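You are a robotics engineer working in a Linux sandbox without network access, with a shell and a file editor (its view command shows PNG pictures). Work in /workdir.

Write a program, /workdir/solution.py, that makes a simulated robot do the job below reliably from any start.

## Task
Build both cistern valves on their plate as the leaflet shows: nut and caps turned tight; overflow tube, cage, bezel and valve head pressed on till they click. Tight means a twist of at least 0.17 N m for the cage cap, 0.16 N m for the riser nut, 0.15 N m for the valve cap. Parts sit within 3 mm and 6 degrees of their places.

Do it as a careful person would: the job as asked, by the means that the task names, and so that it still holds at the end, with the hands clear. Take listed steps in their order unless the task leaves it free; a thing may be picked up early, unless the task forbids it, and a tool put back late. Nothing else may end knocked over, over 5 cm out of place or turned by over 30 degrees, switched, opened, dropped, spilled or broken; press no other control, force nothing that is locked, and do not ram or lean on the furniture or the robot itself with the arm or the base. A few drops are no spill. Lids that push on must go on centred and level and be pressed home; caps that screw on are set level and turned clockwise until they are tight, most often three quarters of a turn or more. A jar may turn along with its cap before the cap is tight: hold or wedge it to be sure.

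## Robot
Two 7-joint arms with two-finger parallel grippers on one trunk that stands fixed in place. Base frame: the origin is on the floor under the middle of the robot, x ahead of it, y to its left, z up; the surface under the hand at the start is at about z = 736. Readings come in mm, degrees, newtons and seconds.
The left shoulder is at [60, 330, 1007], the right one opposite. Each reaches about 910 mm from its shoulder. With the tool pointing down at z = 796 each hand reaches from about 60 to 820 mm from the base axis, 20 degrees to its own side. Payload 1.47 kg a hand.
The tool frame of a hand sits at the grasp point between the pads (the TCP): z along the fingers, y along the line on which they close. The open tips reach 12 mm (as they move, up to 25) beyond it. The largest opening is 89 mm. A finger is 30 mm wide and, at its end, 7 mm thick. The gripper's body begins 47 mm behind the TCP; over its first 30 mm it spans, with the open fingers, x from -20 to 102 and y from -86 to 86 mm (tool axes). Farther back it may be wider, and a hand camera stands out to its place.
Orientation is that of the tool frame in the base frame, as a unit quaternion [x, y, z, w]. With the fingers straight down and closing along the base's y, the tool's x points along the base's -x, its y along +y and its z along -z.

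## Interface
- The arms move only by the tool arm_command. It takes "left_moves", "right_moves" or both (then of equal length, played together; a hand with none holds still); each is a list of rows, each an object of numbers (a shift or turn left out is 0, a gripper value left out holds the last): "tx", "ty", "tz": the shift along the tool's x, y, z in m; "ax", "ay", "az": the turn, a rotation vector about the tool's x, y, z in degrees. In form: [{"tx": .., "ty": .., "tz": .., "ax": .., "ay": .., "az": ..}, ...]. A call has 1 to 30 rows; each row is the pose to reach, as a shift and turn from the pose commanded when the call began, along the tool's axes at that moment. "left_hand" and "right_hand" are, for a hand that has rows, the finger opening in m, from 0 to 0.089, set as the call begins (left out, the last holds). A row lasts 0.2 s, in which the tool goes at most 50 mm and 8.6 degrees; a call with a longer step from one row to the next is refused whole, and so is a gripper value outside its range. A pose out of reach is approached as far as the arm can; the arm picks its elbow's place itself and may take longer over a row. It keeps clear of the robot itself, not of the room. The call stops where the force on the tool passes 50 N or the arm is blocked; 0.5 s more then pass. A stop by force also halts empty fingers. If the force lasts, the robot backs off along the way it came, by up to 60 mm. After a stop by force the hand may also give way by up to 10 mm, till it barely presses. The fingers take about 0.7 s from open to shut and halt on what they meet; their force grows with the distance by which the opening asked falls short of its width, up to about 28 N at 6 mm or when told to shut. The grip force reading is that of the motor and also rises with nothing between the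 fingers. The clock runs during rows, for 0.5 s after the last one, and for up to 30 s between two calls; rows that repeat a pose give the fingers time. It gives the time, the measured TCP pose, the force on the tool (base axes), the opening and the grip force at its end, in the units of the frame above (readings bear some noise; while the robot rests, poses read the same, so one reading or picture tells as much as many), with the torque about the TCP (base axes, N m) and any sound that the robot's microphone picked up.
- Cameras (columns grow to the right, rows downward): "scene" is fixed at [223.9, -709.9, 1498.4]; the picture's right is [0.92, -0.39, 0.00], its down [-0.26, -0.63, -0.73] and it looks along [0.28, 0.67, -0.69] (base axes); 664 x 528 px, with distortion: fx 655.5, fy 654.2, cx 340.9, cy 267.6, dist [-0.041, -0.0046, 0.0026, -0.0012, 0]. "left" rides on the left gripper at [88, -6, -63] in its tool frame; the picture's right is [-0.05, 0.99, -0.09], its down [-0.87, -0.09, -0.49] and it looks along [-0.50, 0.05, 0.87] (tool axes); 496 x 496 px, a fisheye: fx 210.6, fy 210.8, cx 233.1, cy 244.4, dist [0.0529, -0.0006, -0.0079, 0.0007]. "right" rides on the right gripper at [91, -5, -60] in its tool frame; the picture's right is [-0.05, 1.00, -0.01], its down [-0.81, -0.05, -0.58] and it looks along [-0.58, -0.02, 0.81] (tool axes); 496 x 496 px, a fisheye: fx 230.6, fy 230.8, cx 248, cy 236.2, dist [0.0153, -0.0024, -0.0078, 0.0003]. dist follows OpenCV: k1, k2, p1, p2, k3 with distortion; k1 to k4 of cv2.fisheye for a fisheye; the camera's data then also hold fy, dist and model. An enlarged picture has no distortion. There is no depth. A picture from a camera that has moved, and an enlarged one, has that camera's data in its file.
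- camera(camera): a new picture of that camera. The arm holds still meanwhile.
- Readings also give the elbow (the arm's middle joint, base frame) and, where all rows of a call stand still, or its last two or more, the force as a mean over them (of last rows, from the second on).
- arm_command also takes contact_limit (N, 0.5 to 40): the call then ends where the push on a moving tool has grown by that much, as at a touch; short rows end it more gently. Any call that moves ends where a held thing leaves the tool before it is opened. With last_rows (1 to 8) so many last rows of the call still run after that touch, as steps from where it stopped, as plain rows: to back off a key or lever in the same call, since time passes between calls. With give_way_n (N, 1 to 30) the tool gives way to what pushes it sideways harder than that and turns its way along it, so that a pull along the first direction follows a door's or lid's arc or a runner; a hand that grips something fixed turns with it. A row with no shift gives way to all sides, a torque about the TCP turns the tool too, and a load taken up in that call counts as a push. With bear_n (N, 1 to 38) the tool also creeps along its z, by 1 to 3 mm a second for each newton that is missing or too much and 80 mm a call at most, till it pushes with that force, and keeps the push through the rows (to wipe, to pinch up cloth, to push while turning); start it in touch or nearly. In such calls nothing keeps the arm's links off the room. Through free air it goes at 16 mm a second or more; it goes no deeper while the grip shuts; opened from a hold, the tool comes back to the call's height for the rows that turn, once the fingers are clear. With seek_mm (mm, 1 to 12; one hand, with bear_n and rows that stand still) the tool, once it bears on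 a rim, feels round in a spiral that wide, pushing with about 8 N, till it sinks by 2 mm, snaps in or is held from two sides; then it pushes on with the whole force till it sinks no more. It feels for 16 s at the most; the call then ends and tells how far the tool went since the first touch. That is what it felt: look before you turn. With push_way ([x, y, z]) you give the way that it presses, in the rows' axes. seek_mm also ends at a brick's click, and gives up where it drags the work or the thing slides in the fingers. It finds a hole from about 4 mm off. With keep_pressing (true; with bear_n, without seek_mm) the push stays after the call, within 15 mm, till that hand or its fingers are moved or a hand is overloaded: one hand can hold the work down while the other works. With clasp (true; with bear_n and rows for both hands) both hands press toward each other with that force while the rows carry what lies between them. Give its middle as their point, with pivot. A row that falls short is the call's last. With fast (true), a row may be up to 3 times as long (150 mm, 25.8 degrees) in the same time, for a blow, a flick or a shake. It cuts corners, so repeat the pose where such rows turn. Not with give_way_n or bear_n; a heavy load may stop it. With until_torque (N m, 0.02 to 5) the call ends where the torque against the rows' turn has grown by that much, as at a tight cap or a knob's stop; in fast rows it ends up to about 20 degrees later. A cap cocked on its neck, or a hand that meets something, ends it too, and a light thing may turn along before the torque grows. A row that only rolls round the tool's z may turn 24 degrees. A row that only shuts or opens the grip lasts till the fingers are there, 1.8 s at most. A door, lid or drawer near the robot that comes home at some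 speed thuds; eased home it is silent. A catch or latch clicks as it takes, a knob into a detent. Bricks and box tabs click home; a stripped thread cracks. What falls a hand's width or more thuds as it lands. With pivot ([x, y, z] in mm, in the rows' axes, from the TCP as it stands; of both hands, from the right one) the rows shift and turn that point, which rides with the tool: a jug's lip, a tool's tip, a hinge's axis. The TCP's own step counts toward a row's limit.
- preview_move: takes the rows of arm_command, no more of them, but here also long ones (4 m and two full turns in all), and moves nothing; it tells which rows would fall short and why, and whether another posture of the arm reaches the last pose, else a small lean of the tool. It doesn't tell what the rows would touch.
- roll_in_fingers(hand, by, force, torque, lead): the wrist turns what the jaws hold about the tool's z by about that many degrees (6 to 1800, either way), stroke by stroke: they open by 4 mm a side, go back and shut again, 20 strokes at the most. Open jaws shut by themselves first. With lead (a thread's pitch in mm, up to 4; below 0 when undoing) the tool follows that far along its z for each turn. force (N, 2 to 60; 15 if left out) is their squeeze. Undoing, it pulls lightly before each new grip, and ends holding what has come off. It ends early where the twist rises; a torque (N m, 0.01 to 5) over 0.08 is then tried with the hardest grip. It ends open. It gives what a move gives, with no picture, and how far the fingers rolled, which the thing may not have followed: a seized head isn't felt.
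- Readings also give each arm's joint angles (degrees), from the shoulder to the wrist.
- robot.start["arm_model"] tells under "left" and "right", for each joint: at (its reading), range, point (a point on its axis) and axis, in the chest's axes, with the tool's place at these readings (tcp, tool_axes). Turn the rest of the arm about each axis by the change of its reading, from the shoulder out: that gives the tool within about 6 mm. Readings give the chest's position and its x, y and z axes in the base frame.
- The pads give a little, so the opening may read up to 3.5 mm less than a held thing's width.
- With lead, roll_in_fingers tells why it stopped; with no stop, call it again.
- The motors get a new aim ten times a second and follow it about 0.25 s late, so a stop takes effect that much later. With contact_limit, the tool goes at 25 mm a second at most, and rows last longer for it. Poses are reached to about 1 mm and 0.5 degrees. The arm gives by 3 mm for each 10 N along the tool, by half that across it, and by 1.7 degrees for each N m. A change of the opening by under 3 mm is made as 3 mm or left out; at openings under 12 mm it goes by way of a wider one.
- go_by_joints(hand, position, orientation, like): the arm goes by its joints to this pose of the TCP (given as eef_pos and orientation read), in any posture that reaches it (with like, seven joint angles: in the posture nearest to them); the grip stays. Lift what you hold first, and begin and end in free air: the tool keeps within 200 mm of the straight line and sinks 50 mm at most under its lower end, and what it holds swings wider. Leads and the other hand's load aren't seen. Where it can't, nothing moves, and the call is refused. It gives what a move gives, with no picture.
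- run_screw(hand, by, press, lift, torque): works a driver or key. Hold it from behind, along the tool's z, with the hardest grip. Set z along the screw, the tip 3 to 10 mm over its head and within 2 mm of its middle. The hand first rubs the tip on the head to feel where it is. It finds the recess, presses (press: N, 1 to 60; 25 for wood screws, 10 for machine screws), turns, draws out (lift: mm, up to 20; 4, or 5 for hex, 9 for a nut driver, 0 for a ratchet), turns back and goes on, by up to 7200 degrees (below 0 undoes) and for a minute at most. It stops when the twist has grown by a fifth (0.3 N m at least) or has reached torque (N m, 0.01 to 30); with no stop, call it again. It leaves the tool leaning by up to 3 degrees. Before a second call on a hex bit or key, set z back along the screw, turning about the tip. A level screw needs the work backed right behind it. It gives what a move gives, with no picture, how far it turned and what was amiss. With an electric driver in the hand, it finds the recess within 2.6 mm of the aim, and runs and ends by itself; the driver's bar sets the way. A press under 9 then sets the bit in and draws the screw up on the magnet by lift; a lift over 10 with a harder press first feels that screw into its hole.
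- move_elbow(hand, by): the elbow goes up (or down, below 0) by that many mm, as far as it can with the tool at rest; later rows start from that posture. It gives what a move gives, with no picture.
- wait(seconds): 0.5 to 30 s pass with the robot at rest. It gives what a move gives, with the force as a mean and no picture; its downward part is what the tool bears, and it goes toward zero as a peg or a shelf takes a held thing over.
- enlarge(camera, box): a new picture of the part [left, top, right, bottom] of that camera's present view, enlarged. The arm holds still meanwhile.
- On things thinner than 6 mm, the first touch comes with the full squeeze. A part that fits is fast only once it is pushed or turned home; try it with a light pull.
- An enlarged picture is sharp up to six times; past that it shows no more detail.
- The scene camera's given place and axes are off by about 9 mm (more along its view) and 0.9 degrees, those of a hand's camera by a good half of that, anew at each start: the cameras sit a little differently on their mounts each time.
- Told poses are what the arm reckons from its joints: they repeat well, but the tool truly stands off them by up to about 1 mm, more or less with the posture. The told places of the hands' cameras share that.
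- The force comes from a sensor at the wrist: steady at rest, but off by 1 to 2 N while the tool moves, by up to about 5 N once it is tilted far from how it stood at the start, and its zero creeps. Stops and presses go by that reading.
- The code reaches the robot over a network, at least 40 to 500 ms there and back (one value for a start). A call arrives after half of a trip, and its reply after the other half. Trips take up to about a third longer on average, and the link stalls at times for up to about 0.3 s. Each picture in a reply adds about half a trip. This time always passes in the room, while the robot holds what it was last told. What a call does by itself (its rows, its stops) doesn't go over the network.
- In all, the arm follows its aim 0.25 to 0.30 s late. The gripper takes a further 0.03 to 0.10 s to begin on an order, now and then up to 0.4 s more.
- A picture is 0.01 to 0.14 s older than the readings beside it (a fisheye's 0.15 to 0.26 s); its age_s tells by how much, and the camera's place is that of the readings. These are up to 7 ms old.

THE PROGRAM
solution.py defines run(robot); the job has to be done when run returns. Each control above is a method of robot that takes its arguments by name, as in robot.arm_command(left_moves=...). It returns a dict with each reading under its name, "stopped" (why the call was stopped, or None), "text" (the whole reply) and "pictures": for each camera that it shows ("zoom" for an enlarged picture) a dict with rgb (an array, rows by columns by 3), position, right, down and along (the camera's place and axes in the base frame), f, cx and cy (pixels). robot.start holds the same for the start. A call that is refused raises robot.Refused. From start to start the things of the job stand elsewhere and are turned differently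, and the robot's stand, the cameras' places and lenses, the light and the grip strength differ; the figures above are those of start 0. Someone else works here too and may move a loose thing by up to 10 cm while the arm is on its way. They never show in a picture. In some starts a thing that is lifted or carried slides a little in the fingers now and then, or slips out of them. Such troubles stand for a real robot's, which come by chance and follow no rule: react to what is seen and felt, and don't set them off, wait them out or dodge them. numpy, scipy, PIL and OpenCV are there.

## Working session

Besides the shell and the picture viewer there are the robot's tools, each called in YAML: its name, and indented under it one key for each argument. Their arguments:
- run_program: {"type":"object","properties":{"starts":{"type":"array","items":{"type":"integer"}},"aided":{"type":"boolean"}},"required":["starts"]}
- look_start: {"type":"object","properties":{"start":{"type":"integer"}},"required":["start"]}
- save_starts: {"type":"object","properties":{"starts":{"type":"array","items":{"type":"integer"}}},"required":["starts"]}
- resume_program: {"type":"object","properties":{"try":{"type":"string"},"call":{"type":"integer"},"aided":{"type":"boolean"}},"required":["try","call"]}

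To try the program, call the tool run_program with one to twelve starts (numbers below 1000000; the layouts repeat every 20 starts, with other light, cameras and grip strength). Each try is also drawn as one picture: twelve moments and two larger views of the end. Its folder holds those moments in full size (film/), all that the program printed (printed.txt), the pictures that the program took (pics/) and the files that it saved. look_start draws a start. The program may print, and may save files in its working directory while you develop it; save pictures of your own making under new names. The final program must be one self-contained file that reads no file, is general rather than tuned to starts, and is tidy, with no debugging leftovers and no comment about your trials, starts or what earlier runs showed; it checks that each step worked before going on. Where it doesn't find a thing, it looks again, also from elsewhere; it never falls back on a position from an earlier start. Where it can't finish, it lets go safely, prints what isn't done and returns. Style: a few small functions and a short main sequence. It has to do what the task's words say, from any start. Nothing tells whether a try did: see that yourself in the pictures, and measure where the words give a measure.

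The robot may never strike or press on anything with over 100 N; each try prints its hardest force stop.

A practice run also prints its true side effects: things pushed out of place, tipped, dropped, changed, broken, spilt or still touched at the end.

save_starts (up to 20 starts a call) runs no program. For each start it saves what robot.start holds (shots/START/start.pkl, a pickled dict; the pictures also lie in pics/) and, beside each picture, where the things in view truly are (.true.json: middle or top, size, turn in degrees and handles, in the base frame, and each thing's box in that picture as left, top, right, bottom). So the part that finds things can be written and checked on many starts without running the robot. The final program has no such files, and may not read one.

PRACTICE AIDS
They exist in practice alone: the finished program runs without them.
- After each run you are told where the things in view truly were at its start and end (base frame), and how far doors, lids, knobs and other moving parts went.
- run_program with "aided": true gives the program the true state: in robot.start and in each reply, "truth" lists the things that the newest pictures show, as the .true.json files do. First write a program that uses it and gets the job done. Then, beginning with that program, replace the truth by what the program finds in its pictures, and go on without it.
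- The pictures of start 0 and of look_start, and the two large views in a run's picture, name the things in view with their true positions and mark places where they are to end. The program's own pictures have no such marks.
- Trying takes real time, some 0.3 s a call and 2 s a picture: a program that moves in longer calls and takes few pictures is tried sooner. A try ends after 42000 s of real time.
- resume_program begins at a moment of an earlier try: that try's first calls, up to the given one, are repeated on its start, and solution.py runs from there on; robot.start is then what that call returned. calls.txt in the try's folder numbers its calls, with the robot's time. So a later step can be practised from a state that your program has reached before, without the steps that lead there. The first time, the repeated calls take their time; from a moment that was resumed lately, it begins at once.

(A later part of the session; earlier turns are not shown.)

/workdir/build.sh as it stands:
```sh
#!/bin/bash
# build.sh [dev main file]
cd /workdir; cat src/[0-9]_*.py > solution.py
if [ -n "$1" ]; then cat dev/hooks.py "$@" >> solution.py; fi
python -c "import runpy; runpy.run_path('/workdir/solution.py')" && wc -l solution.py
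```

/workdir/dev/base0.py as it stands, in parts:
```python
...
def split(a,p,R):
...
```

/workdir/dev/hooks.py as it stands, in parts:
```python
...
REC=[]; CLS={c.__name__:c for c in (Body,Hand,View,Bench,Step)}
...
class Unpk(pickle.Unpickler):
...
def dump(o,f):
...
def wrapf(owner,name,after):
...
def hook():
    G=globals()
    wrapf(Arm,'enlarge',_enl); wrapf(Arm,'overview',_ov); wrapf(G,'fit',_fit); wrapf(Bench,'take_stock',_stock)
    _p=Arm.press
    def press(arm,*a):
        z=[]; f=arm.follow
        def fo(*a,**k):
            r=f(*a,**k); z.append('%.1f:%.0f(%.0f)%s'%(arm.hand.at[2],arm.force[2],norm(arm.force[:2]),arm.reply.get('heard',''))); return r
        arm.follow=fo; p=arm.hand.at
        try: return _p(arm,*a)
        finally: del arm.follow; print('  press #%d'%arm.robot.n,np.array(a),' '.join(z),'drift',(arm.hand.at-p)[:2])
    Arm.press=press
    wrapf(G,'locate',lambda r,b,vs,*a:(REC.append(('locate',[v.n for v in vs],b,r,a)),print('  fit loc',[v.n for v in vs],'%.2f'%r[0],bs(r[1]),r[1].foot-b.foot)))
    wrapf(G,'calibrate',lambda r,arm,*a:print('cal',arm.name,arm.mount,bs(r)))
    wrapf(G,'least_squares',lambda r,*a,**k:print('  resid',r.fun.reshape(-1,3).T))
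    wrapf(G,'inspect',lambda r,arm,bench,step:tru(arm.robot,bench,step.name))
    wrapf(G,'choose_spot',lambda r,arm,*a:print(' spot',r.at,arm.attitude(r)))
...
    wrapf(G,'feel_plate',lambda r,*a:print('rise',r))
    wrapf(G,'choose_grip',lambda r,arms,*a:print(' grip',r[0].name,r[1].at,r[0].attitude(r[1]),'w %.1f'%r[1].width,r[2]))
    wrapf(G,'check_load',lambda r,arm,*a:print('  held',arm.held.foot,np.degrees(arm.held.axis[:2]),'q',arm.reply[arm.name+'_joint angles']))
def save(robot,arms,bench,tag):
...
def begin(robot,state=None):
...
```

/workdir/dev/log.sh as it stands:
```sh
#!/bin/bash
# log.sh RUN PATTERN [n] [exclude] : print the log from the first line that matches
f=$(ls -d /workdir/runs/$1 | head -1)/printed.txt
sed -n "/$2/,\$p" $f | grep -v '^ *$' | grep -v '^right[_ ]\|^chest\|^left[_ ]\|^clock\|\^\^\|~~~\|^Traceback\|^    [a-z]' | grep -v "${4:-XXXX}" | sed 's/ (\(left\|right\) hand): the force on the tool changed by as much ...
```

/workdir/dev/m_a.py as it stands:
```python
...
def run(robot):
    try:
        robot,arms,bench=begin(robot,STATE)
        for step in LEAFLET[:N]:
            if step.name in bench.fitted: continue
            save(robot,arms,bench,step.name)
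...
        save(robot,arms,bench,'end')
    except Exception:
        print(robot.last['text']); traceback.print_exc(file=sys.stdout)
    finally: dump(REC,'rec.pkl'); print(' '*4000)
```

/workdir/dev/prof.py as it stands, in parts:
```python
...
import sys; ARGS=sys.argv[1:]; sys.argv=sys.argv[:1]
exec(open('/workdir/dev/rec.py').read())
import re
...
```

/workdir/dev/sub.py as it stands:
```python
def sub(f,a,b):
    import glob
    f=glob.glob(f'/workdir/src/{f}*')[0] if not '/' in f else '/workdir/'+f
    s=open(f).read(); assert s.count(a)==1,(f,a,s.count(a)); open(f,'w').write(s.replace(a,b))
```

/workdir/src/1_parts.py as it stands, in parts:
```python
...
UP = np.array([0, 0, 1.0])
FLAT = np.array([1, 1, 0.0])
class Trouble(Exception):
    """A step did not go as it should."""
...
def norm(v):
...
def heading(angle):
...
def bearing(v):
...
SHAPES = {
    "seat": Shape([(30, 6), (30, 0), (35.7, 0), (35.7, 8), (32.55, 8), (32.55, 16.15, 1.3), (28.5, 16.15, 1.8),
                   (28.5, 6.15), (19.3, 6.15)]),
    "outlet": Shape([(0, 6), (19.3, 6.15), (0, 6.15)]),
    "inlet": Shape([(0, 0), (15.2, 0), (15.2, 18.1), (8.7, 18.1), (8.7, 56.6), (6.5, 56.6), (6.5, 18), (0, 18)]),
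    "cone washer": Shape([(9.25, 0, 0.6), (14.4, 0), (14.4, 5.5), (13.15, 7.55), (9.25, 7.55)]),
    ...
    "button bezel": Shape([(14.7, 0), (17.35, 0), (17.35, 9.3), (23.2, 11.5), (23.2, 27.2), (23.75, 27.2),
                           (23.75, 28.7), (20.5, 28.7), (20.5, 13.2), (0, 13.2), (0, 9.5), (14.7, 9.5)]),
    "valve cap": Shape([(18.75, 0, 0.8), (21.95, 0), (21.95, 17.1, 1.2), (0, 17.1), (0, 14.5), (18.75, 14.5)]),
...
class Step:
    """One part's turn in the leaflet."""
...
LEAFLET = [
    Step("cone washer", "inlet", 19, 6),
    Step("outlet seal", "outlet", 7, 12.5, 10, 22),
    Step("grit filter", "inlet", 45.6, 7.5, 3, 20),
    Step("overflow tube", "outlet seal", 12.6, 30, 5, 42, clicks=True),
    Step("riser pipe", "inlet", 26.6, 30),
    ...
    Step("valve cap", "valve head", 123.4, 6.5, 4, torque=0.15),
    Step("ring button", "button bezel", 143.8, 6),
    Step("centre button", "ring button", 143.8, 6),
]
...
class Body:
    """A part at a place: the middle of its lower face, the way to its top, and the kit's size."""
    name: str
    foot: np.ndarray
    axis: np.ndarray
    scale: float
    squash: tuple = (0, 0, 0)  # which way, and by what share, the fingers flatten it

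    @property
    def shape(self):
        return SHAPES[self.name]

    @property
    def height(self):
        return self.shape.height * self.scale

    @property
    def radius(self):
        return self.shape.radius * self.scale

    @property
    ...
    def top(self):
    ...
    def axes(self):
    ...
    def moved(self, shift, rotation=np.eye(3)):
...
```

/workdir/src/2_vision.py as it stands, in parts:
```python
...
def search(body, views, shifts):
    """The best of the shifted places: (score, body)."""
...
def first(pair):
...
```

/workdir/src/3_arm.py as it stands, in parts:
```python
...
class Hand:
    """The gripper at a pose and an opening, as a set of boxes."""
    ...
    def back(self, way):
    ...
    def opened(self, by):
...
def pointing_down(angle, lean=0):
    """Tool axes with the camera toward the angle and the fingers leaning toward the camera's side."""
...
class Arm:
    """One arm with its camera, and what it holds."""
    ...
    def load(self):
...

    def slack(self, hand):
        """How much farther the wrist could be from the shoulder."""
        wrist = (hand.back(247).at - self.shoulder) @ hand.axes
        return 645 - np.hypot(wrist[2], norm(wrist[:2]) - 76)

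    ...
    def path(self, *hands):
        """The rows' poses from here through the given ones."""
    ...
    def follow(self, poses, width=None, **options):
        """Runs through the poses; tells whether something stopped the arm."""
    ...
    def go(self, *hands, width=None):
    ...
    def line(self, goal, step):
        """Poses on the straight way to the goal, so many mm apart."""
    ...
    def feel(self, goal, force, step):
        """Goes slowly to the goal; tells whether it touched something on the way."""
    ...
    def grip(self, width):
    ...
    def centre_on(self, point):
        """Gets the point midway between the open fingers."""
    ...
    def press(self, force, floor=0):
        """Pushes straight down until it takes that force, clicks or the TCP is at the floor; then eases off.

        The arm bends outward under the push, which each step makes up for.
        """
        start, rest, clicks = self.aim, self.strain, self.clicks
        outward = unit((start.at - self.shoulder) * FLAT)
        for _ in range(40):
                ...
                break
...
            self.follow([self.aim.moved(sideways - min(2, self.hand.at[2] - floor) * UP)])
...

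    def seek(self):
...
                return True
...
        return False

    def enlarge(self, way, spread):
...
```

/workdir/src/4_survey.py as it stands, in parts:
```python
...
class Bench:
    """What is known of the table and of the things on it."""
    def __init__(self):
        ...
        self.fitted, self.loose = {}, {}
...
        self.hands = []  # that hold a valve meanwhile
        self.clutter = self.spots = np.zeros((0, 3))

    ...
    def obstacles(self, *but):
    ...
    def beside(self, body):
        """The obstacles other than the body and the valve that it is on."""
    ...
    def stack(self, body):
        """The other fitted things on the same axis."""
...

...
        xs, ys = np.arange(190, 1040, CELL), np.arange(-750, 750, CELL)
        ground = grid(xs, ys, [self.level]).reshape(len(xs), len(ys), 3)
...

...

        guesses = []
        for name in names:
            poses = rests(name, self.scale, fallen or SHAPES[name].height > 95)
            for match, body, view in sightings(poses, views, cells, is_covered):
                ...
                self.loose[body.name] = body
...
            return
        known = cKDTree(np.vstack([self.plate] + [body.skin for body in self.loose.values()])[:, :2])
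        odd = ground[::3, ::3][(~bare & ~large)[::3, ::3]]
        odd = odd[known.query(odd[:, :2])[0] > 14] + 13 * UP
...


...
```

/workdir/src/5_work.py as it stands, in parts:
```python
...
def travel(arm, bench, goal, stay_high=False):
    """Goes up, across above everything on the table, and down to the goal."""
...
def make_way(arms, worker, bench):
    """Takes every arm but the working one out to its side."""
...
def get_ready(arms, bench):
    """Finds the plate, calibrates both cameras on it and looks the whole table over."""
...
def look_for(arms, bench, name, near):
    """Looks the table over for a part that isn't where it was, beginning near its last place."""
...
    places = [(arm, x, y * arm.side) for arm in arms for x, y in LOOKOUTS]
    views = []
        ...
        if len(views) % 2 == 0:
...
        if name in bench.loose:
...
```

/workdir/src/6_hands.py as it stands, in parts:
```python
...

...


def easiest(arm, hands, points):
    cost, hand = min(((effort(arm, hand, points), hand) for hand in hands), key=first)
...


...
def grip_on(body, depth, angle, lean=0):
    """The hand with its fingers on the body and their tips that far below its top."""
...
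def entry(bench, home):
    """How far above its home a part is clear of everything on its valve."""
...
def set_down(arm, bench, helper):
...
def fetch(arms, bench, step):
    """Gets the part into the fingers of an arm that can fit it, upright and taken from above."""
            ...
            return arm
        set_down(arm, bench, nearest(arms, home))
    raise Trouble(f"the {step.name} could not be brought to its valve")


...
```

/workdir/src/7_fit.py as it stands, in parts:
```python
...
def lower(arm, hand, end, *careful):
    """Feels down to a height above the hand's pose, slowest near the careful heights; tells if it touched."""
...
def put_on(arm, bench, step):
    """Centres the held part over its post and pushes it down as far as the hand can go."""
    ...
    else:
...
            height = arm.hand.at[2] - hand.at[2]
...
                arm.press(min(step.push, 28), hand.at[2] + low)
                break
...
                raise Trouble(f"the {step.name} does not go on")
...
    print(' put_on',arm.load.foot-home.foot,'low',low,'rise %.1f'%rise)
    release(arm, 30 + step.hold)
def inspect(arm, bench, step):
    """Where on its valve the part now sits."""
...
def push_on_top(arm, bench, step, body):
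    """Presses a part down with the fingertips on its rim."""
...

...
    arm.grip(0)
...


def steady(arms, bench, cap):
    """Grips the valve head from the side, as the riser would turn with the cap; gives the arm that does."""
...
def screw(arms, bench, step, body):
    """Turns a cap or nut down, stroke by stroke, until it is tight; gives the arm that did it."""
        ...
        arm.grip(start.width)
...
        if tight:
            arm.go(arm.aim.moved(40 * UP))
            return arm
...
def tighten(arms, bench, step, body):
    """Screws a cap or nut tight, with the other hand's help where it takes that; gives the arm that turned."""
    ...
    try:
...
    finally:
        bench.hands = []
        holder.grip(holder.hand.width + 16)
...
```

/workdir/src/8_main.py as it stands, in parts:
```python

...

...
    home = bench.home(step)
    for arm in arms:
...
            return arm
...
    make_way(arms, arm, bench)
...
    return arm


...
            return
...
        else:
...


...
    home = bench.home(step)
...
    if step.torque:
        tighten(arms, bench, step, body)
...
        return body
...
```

```bash
cd /workdir && dev/log.sh 041_start1 . 70 "fit \|'contact_limit': 4\|arm_ . {}.*[0-9] *$"; python dev/rec.py 041_start1 945 2000 250 7
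```

```text
== ring button at call 931, 0s
 grip left [438.52 220.02 771.9 ] [0. -0. -83.8] w 38.2 14
 measure 0.81 col 2.1 [0.1 -0. -0.01]
 #942 1588s arm_ l {'left_hand': 0.0} 1 [437.8, 220.0, 772.2] F [-0.5, -1.5, 0.1] M [0.24, -0.08, 0.03] w 38.4 27.7 
 held [0. 0.45 41.18] [0.09 0.06]
 measure 0.68 col 0.6 [-0.17 -0.75 0. ]
 held [-0.03 0.67 41.21] [0.16 0.01]
 #953 1601s arm_ l {'cl': 3} 16 [514.7, 17.5, 941.3] F [1.3, -2.6, -0.3] M [0.11, -0.1, 0.03] w 38.4 28.0 stop 6
 #954 1604s arm_ l {'bear_n': 6, 'seek_mm': 4} 3 [515.0, 17.4, 928.8] F [-0.6, -1.4, 1.1] M [0.19, -0.09, 0.03] w 38.4 28.1 stop 3 (left hand): it sank and bears again, or is held from two {'the left tool went since the first touch': [0.5, -0.1, -12.9]}
 #955 1605s arm_ l {'cl': 3} 6 [514.5, 17.8, 928.8] F [-0.4, -1.5, 0.5] M [0.22, -0.09, 0.03] w 38.4 28.0 stop 4
 #956 1623s arm_ l {'bear_n': 6, 'seek_mm': 4} 3 [515.6, 17.7, 929.2] F [-1.5, -1.1, 5.1] M [0.25, -0.04, 0.02] w 38.4 28.3 {'the left tool went since the first touch': [1.0, -0.1, 0.9], 'heard': 'pop'}
 #957 1624s arm_ l {'cl': 3} 6 [513.9, 17.8, 929.5] F [0.0, -1.1, 0.7] M [0.17, -0.03, 0.03] w 38.4 27.9 stop 4
 press #960 [4. 924.3] 929.4:4(2) 929.3:7(2) 929.5:1(2) drift [-0.1 0.3]
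 put_on [-0.17 0.11 4.2 ] low -1.0 rise 15.5
 after 0.73 col 1.4 [-0.02 0.05 4.46] level 147.5
 TRUE ring button [512.0, 20.0, 898.0] yaw -159.0 tilt 0 levels [144.92 168.02]
== centre button at call 963, 1629s
 grip right [321.08 -423.55 775.93] [-0. 0. -80.29] w 21.0 14
 measure 0.74 col 1.4 [0.04 -0.32 0. ]
 #974 1648s arm_ r {'right_hand': 0.0} 1 [320.9, -423.2, 776.3] F [-0.4, -0.1, -0.2] M [0.03, -0.08, -0.02] w 21.1 27.9 
 held [0.11 -0.03 45.49] [-0.14 -0.11]
 measure 0.68 col 1.3 [-0.14 -1.08 0.01]
 held [0.06 0.1 45.47] [-0.14 -0.09]
 #986 1666s arm_ r {'cl': 3} 15 [511.3, 20.6, 934.3] F [-0.3, -0.2, -0.1] M [0.01, -0.05, -0.03] w 21.1 28.1 stop 15
 #987 1684s arm_ r {'bear_n': 6, 'seek_mm': 4} 3 [512.4, 20.4, 934.0] F [0.2, -0.1, 4.9] M [0.01, -0.01, 0.01] w 21.1 27.9 {'the right tool went since the first touch': [0.6, -0.5, 0.0]}
 #988 1685s arm_ r {'cl': 3} 3 [510.9, 20.8, 934.2] F [0.8, -0.6, 6.0] M [-0.02, -0.13, -0.03] w 21.1 27.9 
 put_on [0.23 0.59 4.64] low 3.0 rise 22.7
 after 0.66 col 0.3 [-0.21 0.24 1.4 ] level 144.4
 TRUE centre button [512.0, 20.0, 899.0] yaw -102.0 tilt 0 levels [144.92 172.04]
== end at call 991, 1688s
```

View /tmp/r.png

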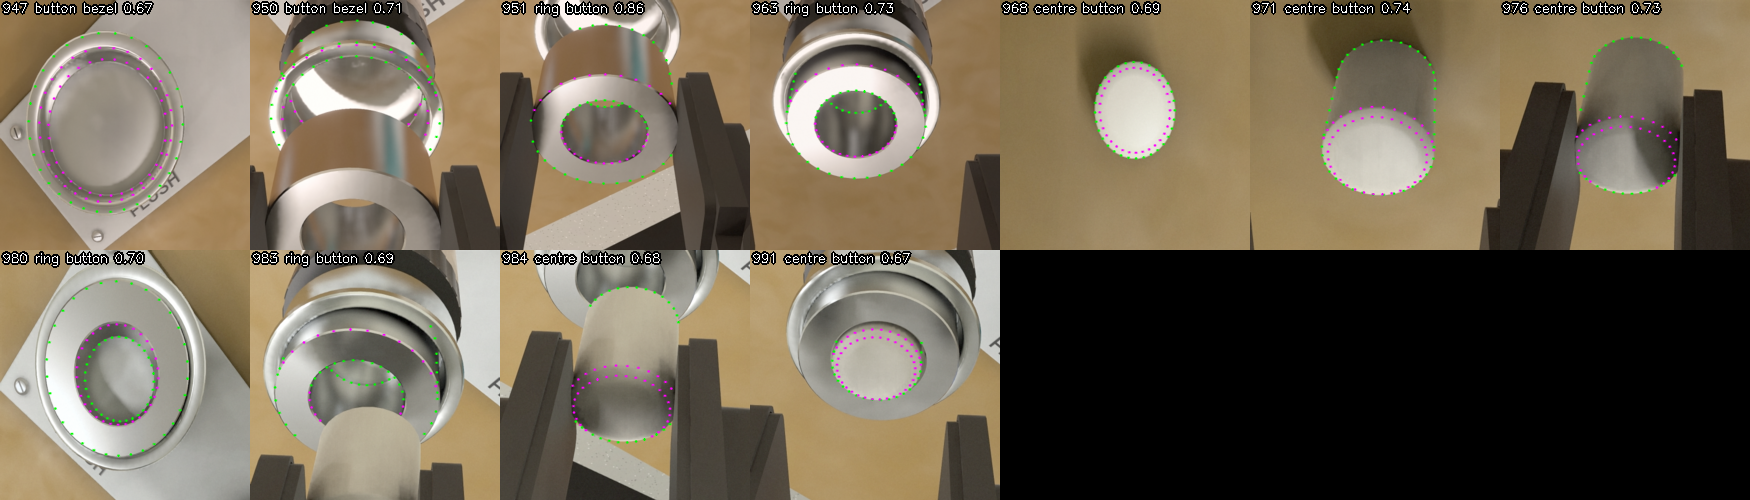

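```bash
cd /workdir && cat > /tmp/e.py <<'EOF'
import sys; sys.path.insert(0,'/workdir/dev')
from sub import sub
sub('1_','143, 6),\n    Step("centre button", "ring button", 143','143.8, 6),\n    Step("centre button", "ring button", 143.8')
sub('1_','(20.5, 12.5), (0, 12.5)','(20.5, 13.2), (0, 13.2)')
sub('3_','''            sideways = (0.15 * push + 0.3 * (start.at - self.hand.at)) * FLAT - 0.25 * outward * (push[2] > 2)
''','''            sideways = (0.15 * push + 0.012 * push[2] * (start.at - self.hand.at)) * FLAT - 0.25 * outward * (push[2] > 2)
''')
sub('3_','''        self.follow(self.line(start.moved((self.hand.at - start.at) * UP), 3))

    def seek(self):
        """Bears lightly and feels round until the hand sinks."""
        self.follow([self.aim] * 3, bear_n=6, seek_mm=4)
''','''        self.follow(self.line(replace(start, at=self.hand.at), 3))

    def seek(self):
        """Taps round the spot where the load has caught, until it sinks."""
        start = self.aim
        ways = [heading(bearing(start.axes[:, 0]) + angle) for angle in (0, 180, 60, 240, 120, 300)]
        for shift in [np.zeros(3)] + [reach * way for reach in (1.5, 3) for way in ways]:
            if shift.any():
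                self.follow([self.aim.moved(2.5 * UP), start.moved(shift + 2.5 * UP)])
                self.feel(start.moved(shift - 3 * UP), 2, 1)
            self.press(6, start.at[2] - 3)
            if self.hand.at[2] < start.at[2] - 2:
                return True
        self.follow([self.aim.moved(2.5 * UP), start.moved(2.5 * UP), start])
        return False
''')
sub('3_','''    def slack(self, hand):''','''    @property
    def gripping(self):
        return self.hand.width > 5 and self.reply[self.name + "_grip_force"] > 3

    def slack(self, hand):''')
sub('7_','''        caught = np.inf
        while lower(arm, hand, low, rise, post.top[2] - home.foot[2], step.rest):
            height = arm.hand.at[2] - hand.at[2]
            if not step.rest + 2.5 < height < caught - 2:
                arm.press(min(step.push, 28), hand.at[2] + low)
                break
            caught = height
            arm.seek()
''','''        mouth = post.top[2] - home.foot[2]
        while lower(arm, hand, low, rise, mouth, step.rest):
            height = arm.hand.at[2] - hand.at[2]
            if height < step.rest + np.clip((mouth - step.rest) / 2, 2.5, 7):
                arm.press(min(step.push, 28), hand.at[2] + low)
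                break
            if not arm.seek() and height > step.rest + 5:
                raise Trouble(f"the {step.name} does not go on")
            hand = hand.moved((arm.aim.at - hand.at) * FLAT)
''')
sub('7_','''def steady(''','''def push_cage(arm, bench):
    """Presses the cage down by its sides, when its top is covered."""
    cage = bench.fitted["valve cage"]
    hands = [grip_on(cage, 0.5 * cage.height, angle, 55).back(-12).opened(14) for angle in range(0, 360, 10)]
    hand = easiest(arm, hands, bench.obstacles(cage.name))
    travel(arm, bench, hand.back(50))
    arm.feel(hand, 4, 4)
    arm.centre_on(cage.middle)
    arm.grip(0)
    arm.press(36, hand.at[2] - 7)
    arm.grip(hand.width)
    arm.go(hand.back(50))


def steady(''')
sub('7_','''        if tight or arm.clicks != clicks:
''','''        if arm.clicks < clicks:
            raise Trouble("a snap fit came loose")
        if tight:
''')
sub('7_','''    arm = screw([arm for arm in arms if arm is not holder], bench, step, body)
    holder.grip(holder.hand.width + 16)
    holder.go(holder.aim.back(150))
    bench.hands = []
    return arm
''','''    try:
        return screw([arm for arm in arms if arm is not holder], bench, step, body)
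    finally:
        bench.hands = []
        holder.grip(holder.hand.width + 16)
        holder.go(holder.aim.back(120))
''')
sub('4_','''        self.hands = []''','''        self.clicks = 0  # how many the fitted parts have given
        self.hands = []''')
sub('4_','''    def take_stock(self, views, names):
        """Finds the named parts in the overviews, and what else there is to keep clear of."""
''','''    def take_stock(self, views, names, fallen=False):
        """Finds the named parts in the overviews, and at first what else there is to keep clear of."""
''')
sub('4_','SHAPES[name].height > 95)','fallen or SHAPES[name].height > 95)')
sub('4_','''
        known = cKDTree(''','''        if len(self.spots):
            return
        known = cKDTree(''')
sub('5_','''    bench.loose.pop(name, None)
''','''    fallen = bench.loose.pop(name, None) is None
''')
sub('5_','bench.take_stock(views, [name])','bench.take_stock(views, [name], fallen)')
open('/workdir/src/8_main.py','w').write('''

# ---------------------------------------------------------------- the job

def visit(arms, bench, step):
    """Brings the nearer hand over the part's place; gives its arm."""
    home = bench.home(step)
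    arm = nearest(arms, home)
    hands = [grip_on(home, -25 - max(0, entry(bench, home) - home.height), angle) for angle in range(0, 360, 15)]
    make_way(arms, arm, bench)
    travel(arm, bench, easiest(arm, [replace(hand, width=2 * home.radius + 10) for hand in hands], bench.beside(home)))
    return arm


def make_click(arms, bench, step, suspects):
    """Presses on the suspects in turn while a click is missing, be it unheard or undone by a pop."""
    for suspect in suspects:
        if sum(arm.clicks for arm in arms) >= bench.clicks + step.clicks:
            return
        arm = visit(arms, bench, step)
        if suspect.name == "valve cage" and suspect is not step:
            push_cage(arm, bench)
        else:
            push_on_top(arm, bench, suspect, bench.home(suspect).moved(suspect.rest * UP))


def settle(arms, bench, step):
    """Sees how the part sits on its valve, and presses or turns it home."""
    home = bench.home(step)
    below = [other for other in LEAFLET if other.clicks and other.name in [body.name for body in bench.stack(home)]]
    body = inspect(visit(arms, bench, step), bench, step)
    if body.foot[2] < home.foot[2] + step.rest + 5:
        make_click(arms, bench, step, [step] * step.clicks + (below[1:] or below))
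    if step.torque:
        tighten(arms, bench, step, body)
    elif not step.clicks and body.foot[2] > home.foot[2] + 2.5:
        push_on_top(visit(arms, bench, step), bench, step, body)
    elif body.foot[2] < home.foot[2] + 2.5:
        return body
    return inspect(visit(arms, bench, step), bench, step)


def free_hands(arms, bench):
    """Opens the hands; one that carries a part sets it down first."""
    for arm in arms:
        if arm.gripping and not arm.held:
            arm.grip(arm.hand.width + 16)
        elif arm.gripping:
            set_down(arm, bench, arm)
        arm.held = None


def find_again(arms, bench, step):
    """After a mishap, looks for the part on its valve and on the table."""
    last = bench.loose.get(step.name) or arms[0].load or arms[1].load or bench.home(step)
    carrying = any(arm.held and arm.gripping for arm in arms)
    free_hands(arms, bench)
    if step.name not in bench.loose:
        with suppress(Trouble):
            return inspect(visit(arms, bench, step), bench, step)
    if not carrying:
        look_for(arms, bench, step.name, last.middle)


def install(arms, bench, step):
    """Gets one part from the table to its place, with several tries."""
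    for tries in range(7):
        try:
            if tries:
                find_again(arms, bench, step)
            if step.name in bench.loose:
                put_on(fetch(arms, bench, step), bench, step)
            body, home = settle(arms, bench, step), bench.home(step)
            if body.foot[2] < home.foot[2] + 5:
                bench.fitted[step.name], bench.clicks = home, sum(arm.clicks for arm in arms)
                return
            print(f"The {step.name} sits too high.")
            bench.loose[step.name] = body
            put_on(fetch(arms, bench, step), bench, step)
        except (Trouble, arms[0].robot.Refused) as trouble:
            print(f"At the {step.name}: {trouble}.")
    raise Trouble(f"the {step.name} could not be fitted")


def run(robot):
    arms, bench = [Arm(robot, "left"), Arm(robot, "right")], Bench()
    try:
        get_ready(arms, bench)
        for step in LEAFLET:
            install(arms, bench, step)
    except (Trouble, robot.Refused) as trouble:
        print(f"Stopped: {trouble}. Not fitted:", ", ".join(s.name for s in LEAFLET if s.name not in bench.fitted))
    with suppress(Trouble, robot.Refused):
        free_hands(arms, bench)
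        make_way(arms, None, bench)
''')
sub('6_','''min(arms, key=lambda arm: norm(arm.shoulder - home.foot)))''','''nearest(arms, home))''')
sub('6_','''def easiest(''','''def nearest(arms, body):
    return min(arms, key=lambda arm: norm(arm.shoulder - body.foot))


def easiest(''')
sub('8_','''    hands = [grip_on(home, -25 - max(0, entry(bench, home) - home.height), angle) for angle in range(0, 360, 15)]
    make_way(arms, arm, bench)
    travel(arm, bench, easiest(arm, [replace(hand, width=2 * home.radius + 10) for hand in hands], bench.beside(home)))
''','''    place = home.foot + (max(entry(bench, home), home.height + step.rest) + 50) * UP
    hands = [Hand(place, pointing_down(angle), 2 * home.radius + 10) for angle in range(0, 360, 15)]
    make_way(arms, arm, bench)
    travel(arm, bench, easiest(arm, hands, bench.beside(home)))
''')
sub('8_','''    """Brings the nearer hand over the part's place; gives its arm."""
    home = bench.home(step)
''','''    """Brings a hand over the part's place, unless one is there; gives its arm."""
    home = bench.home(step)
    for arm in arms:
        if norm((arm.hand.at - home.foot) * FLAT) < 25 and arm.hand.axes[2, 2] < -0.99 and arm.hand.width > 2 * home.radius:
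            return arm
''')
open('/workdir/dev/m_a.py','w').write('''STATE=None; N=19
def run(robot):
    try:
        robot,arms,bench=begin(robot,STATE)
        for step in LEAFLET[:N]:
            if step.name in bench.fitted: continue
            save(robot,arms,bench,step.name)
            install(arms,bench,step)
        make_way(arms,None,bench)
        save(robot,arms,bench,'end')
    except Exception:
        print(robot.last['text']); traceback.print_exc(file=sys.stdout)
    finally: dump(REC,'rec.pkl'); print(' '*4000)
''')
sub('dev/hooks.py',"    wrapf(G,'feel_plate'","    wrapf(Arm,'seek',lambda r,arm:print('  seek',r,arm.hand.at))\n    wrapf(G,'feel_plate'")
EOF
python /tmp/e.py && ./build.sh dev/m_a.py; free -m; du -sh runs runs/027_start1 runs/027_start1/rec.pkl; df -h /workdir | tail -1
```

```text
1544 solution.py
               total        used        free      shared  buff/cache   available
Mem:            3984         366        3548          13         294        3617
Swap:              0           0           0
2.1G	runs
/dev/vda        252G  3.5G   78G   5% /
```

run_program:
  starts: [0,3,4,5,6]
  aided: true

```text
start 0: the program ran to its end; ended at 480 s after 340 calls; force stops 0; side effects: none; picture: runs/042_start0/film.png
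truly, at the start (base frame, mm): outlet seal middle [352.0, 148.0, 744.0], turned 122.0 degrees; half flush float middle [620.0, -9.0, 748.0], turned 7.0 degrees; float spacer middle [576.0, 354.0, 744.0], turned 172.0 degrees; full flush float middle [394.0, -223.0, 744.0], turned 60.0 degrees; ring button middle [315.0, 52.0, 747.0], turned 123.0 degrees; centre button middle [301.0, -100.0, 749.0], turned 153.0 degrees; cone washer middle [451.0, -97.0, 740.0], turned 16.0 degrees; grit filter middle [359.0, -292.0, 746.0], turned -150.0 degrees; riser pipe middle [523.0, -166.0, 780.0], turned 109.0 degrees; float stop middle [584.0, -221.0, 743.0], turned 152.0 degrees; fill float middle [654.0, -328.0, 756.0], turned 61.0 degrees; diaphragm middle [510.0, -295.0, 744.0], turned -111.0 degrees; overflow tube middle [595.0, 94.0, 752.0], turned -25.0 degrees; valve cage middle [611.0, 493.0, 768.0], turned 26.0 degrees; cage cap middle [636.0, 87.0, 748.0], turned 171.0 degrees; button bezel middle [498.0, 220.0, 750.0], turned -41.0 degrees
truly, at the end (base frame, mm): outlet seal middle [352.0, 148.0, 744.0], turned 122.0 degrees; half flush float middle [620.0, -9.0, 748.0], turned 7.0 degrees; float spacer middle [576.0, 354.0, 744.0], turned 172.0 degrees; full flush float middle [394.0, -223.0, 744.0], turned 60.0 degrees; ring button middle [315.0, 52.0, 747.0], turned 123.0 degrees; centre button middle [301.0, -100.0, 749.0], turned 153.0 degrees; cone washer middle [451.0, -97.0, 740.0], turned 18.0 degrees; grit filter middle [359.0, -292.0, 746.0], turned -150.0 degrees; riser pipe middle [523.0, -166.0, 780.0], turned 109.0 degrees; float stop middle [584.0, -221.0, 743.0], turned 152.0 degrees; fill float middle [654.0, -328.0, 756.0], turned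 61.0 degrees; diaphragm middle [510.0, -295.0, 744.0], turned -111.0 degrees; overflow tube middle [595.0, 94.0, 752.0], turned -25.0 degrees; valve cage middle [611.0, 493.0, 768.0], turned 26.0 degrees; cage cap middle [636.0, 87.0, 748.0], turned 171.0 degrees; button bezel middle [498.0, 220.0, 750.0], turned -41.0 degrees

start 3: the program ran to its end; ended at 493 s after 282 calls; force stops 0; side effects: none; picture: runs/042_start3/film.png
truly, at the start (base frame, mm): outlet seal middle [360.0, 67.0, 739.0], turned -97.0 degrees; half flush float middle [246.0, 516.0, 743.0], turned 57.0 degrees; float spacer middle [262.0, 392.0, 739.0], turned -154.0 degrees; full flush float middle [373.0, 310.0, 739.0], turned 41.0 degrees; ring button middle [443.0, 330.0, 742.0], turned 103.0 degrees; centre button middle [494.0, -99.0, 744.0], turned 4.0 degrees; cone washer middle [382.0, 246.0, 734.0], turned -156.0 degrees; grit filter middle [304.0, 233.0, 741.0], turned -73.0 degrees; riser pipe middle [585.0, 3.0, 778.0], turned -97.0 degrees; float stop middle [386.0, 447.0, 737.0], turned -136.0 degrees; fill float middle [377.0, -126.0, 751.0], turned 91.0 degrees; diaphragm middle [522.0, -149.0, 738.0], turned 4.0 degrees; overflow tube middle [542.0, 134.0, 748.0], turned 169.0 degrees; valve cage middle [516.0, 468.0, 765.0], turned 168.0 degrees; cage cap middle [449.0, -185.0, 743.0], turned -53.0 degrees; button bezel middle [593.0, -124.0, 745.0], turned 175.0 degrees
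truly, at the end (base frame, mm): outlet seal middle [360.0, 67.0, 739.0], turned -97.0 degrees; half flush float middle [246.0, 516.0, 743.0], turned 57.0 degrees; float spacer middle [262.0, 392.0, 739.0], turned -154.0 degrees; full flush float middle [373.0, 310.0, 739.0], turned 41.0 degrees; ring button middle [443.0, 330.0, 742.0], turned 103.0 degrees; centre button middle [494.0, -99.0, 744.0], turned 4.0 degrees; cone washer middle [401.0, 62.0, 744.0], turned -58.0 degrees; grit filter middle [304.0, 233.0, 741.0], turned -73.0 degrees; riser pipe middle [585.0, 3.0, 778.0], turned -97.0 degrees; float stop middle [386.0, 447.0, 737.0], turned -136.0 degrees; fill float middle [377.0, -126.0, 751.0], turned 91.0 degrees; diaphragm middle [522.0, -149.0, 738.0], turned 4.0 degrees; overflow tube middle [542.0, 134.0, 748.0], turned 169.0 degrees; valve cage middle [516.0, 468.0, 765.0], turned 168.0 degrees; cage cap middle [449.0, -185.0, 743.0], turned -53.0 degrees; button bezel middle [593.0, -124.0, 745.0], turned 175.0 degrees

start 4: the program ran to its end; ended at 314 s after 234 calls; force stops 0; side effects: none; picture: runs/042_start4/film.png
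truly, at the start (base frame, mm): outlet seal middle [400.0, 506.0, 754.0], turned 1.0 degrees; half flush float middle [344.0, 292.0, 758.0], turned -88.0 degrees; float spacer middle [301.0, 353.0, 754.0], turned 126.0 degrees; full flush float middle [550.0, 504.0, 754.0], turned -102.0 degrees; ring button middle [598.0, 378.0, 757.0], turned -110.0 degrees; centre button middle [410.0, 54.0, 759.0], turned -160.0 degrees; cone washer middle [312.0, -98.0, 749.0], turned -9.0 degrees; grit filter middle [420.0, 12.0, 756.0], turned -165.0 degrees; riser pipe middle [405.0, -268.0, 790.0], turned -152.0 degrees; float stop middle [320.0, -202.0, 752.0], turned 81.0 degrees; fill float middle [650.0, -284.0, 765.0], turned 108.0 degrees; diaphragm middle [351.0, -4.0, 753.0], turned -46.0 degrees; overflow tube middle [367.0, 139.0, 762.0], turned 156.0 degrees; valve cage middle [459.0, 361.0, 778.0], turned -88.0 degrees; cage cap middle [714.0, 505.0, 757.0], turned 72.0 degrees; button bezel middle [593.0, 101.0, 760.0], turned 35.0 degrees
truly, at the end (base frame, mm): outlet seal middle [400.0, 506.0, 754.0], turned 1.0 degrees; half flush float middle [344.0, 292.0, 758.0], turned -88.0 degrees; float spacer middle [301.0, 353.0, 754.0], turned 126.0 degrees; full flush float middle [550.0, 504.0, 754.0], turned -102.0 degrees; ring button middle [598.0, 378.0, 757.0], turned -110.0 degrees; centre button middle [410.0, 54.0, 759.0], turned -160.0 degrees; cone washer middle [312.0, -98.0, 749.0], turned -9.0 degrees; grit filter middle [420.0, 12.0, 756.0], turned -165.0 degrees; riser pipe middle [405.0, -268.0, 790.0], turned -152.0 degrees; float stop middle [320.0, -202.0, 752.0], turned 81.0 degrees; fill float middle [650.0, -284.0, 765.0], turned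 108.0 degrees; diaphragm middle [351.0, -4.0, 753.0], turned -46.0 degrees; overflow tube middle [367.0, 139.0, 762.0], turned 156.0 degrees; valve cage middle [459.0, 361.0, 778.0], turned -88.0 degrees; cage cap middle [714.0, 505.0, 757.0], turned 72.0 degrees; button bezel middle [593.0, 101.0, 760.0], turned 35.0 degrees

start 5: the program ran to its end; ended at 294 s after 266 calls; force stops 0; side effects: none; picture: runs/042_start5/film.png
truly, at the start (base frame, mm): outlet seal middle [533.0, 129.0, 752.0], turned -153.0 degrees; half flush float middle [397.0, 85.0, 756.0], turned 148.0 degrees; float spacer middle [541.0, 370.0, 752.0], turned -80.0 degrees; full flush float middle [375.0, -247.0, 752.0], turned 143.0 degrees; ring button middle [492.0, 261.0, 755.0], turned 78.0 degrees; centre button middle [732.0, 258.0, 757.0], turned 27.0 degrees; cone washer middle [336.0, -113.0, 747.0], turned 177.0 degrees; grit filter middle [641.0, -75.0, 754.0], turned 11.0 degrees; riser pipe middle [378.0, 0.0, 791.0], turned 64.0 degrees; float stop middle [394.0, -303.0, 750.0], turned 3.0 degrees; fill float middle [459.0, -252.0, 765.0], turned -107.0 degrees; diaphragm middle [368.0, -520.0, 751.0], turned -155.0 degrees; overflow tube middle [644.0, -188.0, 761.0], turned -21.0 degrees; valve cage middle [611.0, 259.0, 779.0], turned 96.0 degrees; cage cap middle [617.0, -454.0, 756.0], turned 152.0 degrees; button bezel middle [341.0, 240.0, 758.0], turned 8.0 degrees
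truly, at the end (base frame, mm): outlet seal middle [533.0, 129.0, 752.0], turned -153.0 degrees; half flush float middle [397.0, 85.0, 756.0], turned 148.0 degrees; float spacer middle [541.0, 370.0, 752.0], turned -80.0 degrees; full flush float middle [375.0, -247.0, 752.0], turned 143.0 degrees; ring button middle [492.0, 261.0, 755.0], turned 78.0 degrees; centre button middle [732.0, 258.0, 757.0], turned 27.0 degrees; cone washer middle [469.0, -110.0, 759.0], turned -34.0 degrees; grit filter middle [641.0, -75.0, 754.0], turned 11.0 degrees; riser pipe middle [378.0, 0.0, 791.0], turned 64.0 degrees; float stop middle [394.0, -303.0, 750.0], turned 3.0 degrees; fill float middle [459.0, -252.0, 765.0], turned -107.0 degrees; diaphragm middle [368.0, -520.0, 751.0], turned -155.0 degrees; overflow tube middle [644.0, -188.0, 761.0], turned -21.0 degrees; valve cage middle [611.0, 259.0, 779.0], turned 96.0 degrees; cage cap middle [617.0, -454.0, 756.0], turned 152.0 degrees; button bezel middle [341.0, 240.0, 758.0], turned 8.0 degrees

start 6: the program ran to its end; ended at 351 s after 266 calls; force stops 0; side effects: none; picture: runs/042_start6/film.png
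truly, at the start (base frame, mm): outlet seal middle [649.0, 81.0, 752.0], turned 80.0 degrees; half flush float middle [339.0, 466.0, 756.0], turned -56.0 degrees; float spacer middle [433.0, -242.0, 752.0], turned 44.0 degrees; full flush float middle [468.0, 250.0, 752.0], turned -99.0 degrees; ring button middle [498.0, 327.0, 755.0], turned 92.0 degrees; centre button middle [375.0, 168.0, 757.0], turned 9.0 degrees; cone washer middle [517.0, -160.0, 747.0], turned -20.0 degrees; grit filter middle [355.0, -12.0, 754.0], turned -117.0 degrees; riser pipe middle [458.0, 80.0, 791.0], turned 164.0 degrees; float stop middle [646.0, -15.0, 750.0], turned -160.0 degrees; fill float middle [502.0, -306.0, 765.0], turned -179.0 degrees; diaphragm middle [566.0, 468.0, 751.0], turned 113.0 degrees; overflow tube middle [357.0, 254.0, 761.0], turned -160.0 degrees; valve cage middle [842.0, 349.0, 779.0], turned -24.0 degrees; cage cap middle [356.0, 360.0, 756.0], turned -159.0 degrees; button bezel middle [675.0, 174.0, 758.0], turned 44.0 degrees
truly, at the end (base frame, mm): outlet seal middle [649.0, 81.0, 752.0], turned 80.0 degrees; half flush float middle [339.0, 466.0, 756.0], turned -56.0 degrees; float spacer middle [433.0, -242.0, 752.0], turned 44.0 degrees; full flush float middle [468.0, 250.0, 752.0], turned -99.0 degrees; ring button middle [498.0, 327.0, 755.0], turned 92.0 degrees; centre button middle [375.0, 168.0, 757.0], turned 9.0 degrees; cone washer middle [550.0, 7.0, 813.0], turned -3.0 degrees; grit filter middle [355.0, -12.0, 754.0], turned -117.0 degrees; riser pipe middle [458.0, 80.0, 791.0], turned 164.0 degrees; float stop middle [646.0, -15.0, 750.0], turned -160.0 degrees; fill float middle [502.0, -306.0, 765.0], turned -179.0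 degrees; diaphragm middle [566.0, 468.0, 751.0], turned 113.0 degrees; overflow tube middle [357.0, 254.0, 761.0], turned -160.0 degrees; valve cage middle [842.0, 349.0, 779.0], turned -24.0 degrees; cage cap middle [356.0, 360.0, 756.0], turned -159.0 degrees; button bezel middle [675.0, 174.0, 758.0], turned 44.0 degrees
```

```bash
cd /workdir; sort -k2 -n /tmp/mem.txt | tail -2; cat > dev/sum.py <<'EOF'
import sys,glob,re
for d in sorted(glob.glob(f'/workdir/runs/{sys.argv[1]}*')):
    out=[]
    for l in open(d+'/printed.txt',errors='ignore'):
        m=re.match(r'== (.*) at call (\d+)',l)
        if m: out.append(f"|{m[1].split()[-1]}@{m[2]}")
        elif re.match('At the|The .* too high|Stopped|\S*(Trouble|Error|Refused)',l): out.append('«'+re.sub('^At the [a-z ]*: ','',l.strip())[:110]+'»')
        elif l.startswith('  seek'): out.append('seek' if 'True' in l else 'SEEKFAIL')
        elif l.startswith(' spot'): out.append('spot')
        elif l.startswith('stock') and not out: out.append(l[:32])
        elif 'passed its limit' in l and l.startswith('  #'): out.append('FORCE')
        if re.search(r"'heard': '",l): out.append(re.search(r"'heard': '([^']*)",l)[1].replace('pop','POP'))
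        if re.search(r"#\d+ \['",l): out.append('reach')
        if re.search(r"#\d+ .*left the tool",l): out.append('LEFT')
    print(d.split('/')[-1],' '.join(out)); print()
EOF
python dev/sum.py 042
```

```text
21:07:11 1568 15 2.04
21:06:51 1692 15 0.76
042_start0 stock 19 level 740.5 scale 0.954 |washer@116 «the cone washer is no longer in the fingers.» «the cone washer is no longer in the fingers.» «the cone washer is no longer in the fingers.» «the cone washer is no longer in the fingers.» «the cone washer is no longer in the fingers.» «the cone washer is no longer in the fingers.» «the cone washer is no longer in the fingers.» «<run_path>.Trouble: the cone washer could not be fitted»

042_start3 stock 18 level 732.2 scale 1.051 |washer@116 «the inlet is not where it was.» spot «the inlet is not where it was.» spot «the inlet is not where it was.» spot LEFT «the inlet is not where it was.» «no way to take the cone washer.» «the cone washer is not where it was.» «no way to take the cone washer.» «<run_path>.Trouble: the cone washer could not be fitted»

042_start4 stock 19 level 747.9 scale 0.939 |washer@116 «no way to take the cone washer.» «the cone washer is not where it was.» «no way to take the cone washer.» «the cone washer is not where it was.» «no way to take the cone washer.» «no way to take the cone washer.» «no way to take the cone washer.» «<run_path>.Trouble: the cone washer could not be fitted»

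042_start5 stock 19 level 744.8 scale 1.071 |washer@116 «the inlet is not where it was.» «the inlet is not where it was.» «the cone washer is not where it was.» «no way to take the cone washer.» «no way to take the cone washer.» «no way to take the cone washer.» «no way to take the cone washer.» «<run_path>.Trouble: the cone washer could not be fitted»

042_start6 stock 19 level 745.3 scale 1.066 |washer@116 «The cone washer sits too high.» LEFT «the left arm did not get where it should.» «no way to take the cone washer.» «no way to take the cone washer.» «no way to take the cone washer.» «no way to take the cone washer.» «no way to take the cone washer.» «no way to take the cone washer.» «<run_path>.Trouble: the cone washer could not be fitted»
/workdir/dev/sum.py:7: SyntaxWarning: invalid escape sequence '\S'
  elif re.match('At the|The .* too high|Stopped|\S*(Trouble|Error|Refused)',l): out.append('«'+re.sub('^At the [a-z ]*: ','',l.strip())[:110]+'»')
```

```bash
cd /workdir && sed -i "s/re.match('At the/re.match(r'At the/" dev/sum.py; dev/log.sh 042_start0 . 32 "fit \[\|^stock"; dev/log.sh 042_start4 . 12 "fit \[\|^stock"; python -c "
import pickle; d=pickle.load(open('dev/oldcal.pkl','rb')); print({k:(round(v[0],1),round(v[1],3)) for k,v in d.items()})" | sed 's/np.float64//g'
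```

```text
 resid [[-0.14 -0.11 0.25 0.09 -0.02 -0.2 0.14]
 [0.01 -0.06 -0. 0.04 0.09 -0.16 0.06]
 [0.09 0.01 -0.12 -0.01 -0.04 0.07 -0.03]]
cal left [6.75 -7.92 -11.76 -0.05 -0.03 -0.32] outlet [489.15 106.23 750. ] ax[0. 0.]
 #31 52s arm_ l {'cl': 3} 22 [496.6, 41.0, 774.3] F [0.2, 0.2, 0.5] M [0.0, 0.06, 0.0] w 0.0 22.6 stop 17
 press #33 [3] 774.2:4(2) 774.3:0(0) drift [0.1 -0.1]
rise 0.04136013048162113
 resid [[-0.14 -0.06 0.28 -0.04 0.13 -0.33 0.16]
 [-0.13 0.17 -0.03 0. 0.01 -0.2 0.15]
 [0.08 0.13 -0.05 0.07 0.01 0.09 -0.27]]
cal right [-1.21 -0.91 -4.79 -0.2 0.01 -0.26] outlet [487.74 106.77 750.04] ax[0. 0.]
== cone washer at call 116, 121s
 grip right [450.85 -97.4 767.29] [-0. 0. 39.24] w 27.5 14
 fit loc [119] 0.81 cone washer [451.58 -97.13 740.72] ax[0. 0.] s0.954 [0.73 0.27 0. ]
 fit loc [122] 0.82 cone washer [451.89 -96.43 740.7 ] ax[-0. 0.] s0.954 [0.31 0.7 -0.01]
 measure 0.82 col 0.5 [0.01 0.77 -0.01]
 #124 154s arm_ r {'cl': 4} 4 [452.2, -96.4, 767.5] F [0.0, 0.5, -0.5] M [-0.06, 0.02, 0.0] w 40.8 0.2 
 #125 155s arm_ r {'right_hand': 0.0232} 1 [452.2, -96.4, 768.0] F [0.0, 0.3, 0.2] M [-0.03, -0.03, -0.01] w 23.2 0.3 
 fit loc [127] 0.04 cone washer [451.78 -97.2 769.84] ax[-0.09 0.03] s0.954 [0.01 -0.01 0. ]
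At the cone washer: the cone washer is no longer in the fingers.
 fit loc [130] 0.64 cone washer [502.07 -11.75 765.13] ax[0.15 0.24] s0.954 [0.07 -0.16 -3.05]
 after 0.64 col 6.6 [0.07 -0.16 -3.05] level 15.8
 grip right [452.94 -97.95 767.29] [-0. -0. 49.44] w 27.5 14
 #156 untwist right [32.0, -4.7, -1.4, 97.1, 0.0, 87.5, -0.1] None
 fit loc [153] 0.82 cone washer [451.97 -97.22 740.72] ax[-0. 0.] s0.954 [-0.97 0.72 0. ]
 fit loc [159] 0.83 cone washer [451.93 -96.61 740.7 ] ax[-0. -0.] s0.954 [-0.04 0.61 -0.01]
 measure 0.83 col 0.2 [-0.18 0.58 -0.01]
 #161 212s arm_ r {'cl': 4} 4 [451.6, -96.7, 767.5] F [0.0, 0.3, -0.3] M [-0.04, 0.01, -0.01] w 40.8 0.0 
 #162 214s arm_ r {'right_hand': 0.0232} 1 [451.7, -96.7, 768.0] F [-0.1, 0.5, 1.5] M [-0.08, 0.0, -0.01] w 23.2 0.1 
 fit loc [164] 0.03 cone washer [452.05 -97.44 769.92] ax[-0.01 0.02] s0.954 [0.04 0. -0. ]
At the cone washer: the cone washer is no longer in the fingers.
 fit loc [167] 0.64 cone washer [502.07 -11.76 764.82] ax[0.22 0.34] s0.954 [0.07 -0.17 -3.35]
 resid [[0.05 -0.12 0.01 -0. -0.03 0.14 -0.05]
 [0.05 -0.03 0.05 -0.08 0.18 0.05 -0.15]
 [0.36 -0.15 0.12 -0.05 0.08 -0.11 -0.23]]
cal left [-0.9 -6.61 -4.16 0.46 0.04 0.05] outlet [491.15 99.34 750. ] ax[0. 0.]
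 #31 57s arm_ l {'cl': 3} 22 [489.8, 31.4, 781.6] F [0.0, -0.1, 0.5] M [0.04, 0.02, 0.02] w 0.0 22.5 stop 14
 press #33 [3] 781.5:4(1) 781.6:0(0) drift [0.1 0. ]
rise 7.34136013323166
 resid [[4. 1.76 2.77 0.99 -0.24 -1.1 -0.08]
 [-0.76 -0.69 0.41 -1.93 -1.56 -0.13 -1.94]
 [-5.01 -3.49 -3.41 -3.32 -3.18 -3.72 -5.84]]
cal right [1.88 -1.32 -5.73 0.3 0.35 0.78] outlet [490.07 99.13 757.34] ax[0. 0.]
== cone washer at call 116, 144s
{0: ((736.2), 0.964), 1: ((731.2), 0.999), 2: ((739.6), 1.083), 3: ((730.0), 1.057), 4: ((745.5), 0.989), 5: ((742.8), 1.076), 6: ((742.9), 1.073), 7: ((730.5), 1.086), 8: ((738.7), 1.07), 9: ((745.3), 1.005), 11: ((733.9), 1.022), 12: ((740.3), 0.996), 13: ((741.1), 0.989), 15: ((747.1), 1.022), 17: ((749.6), 1.086), 18: ((736.3), 1.073)}
```

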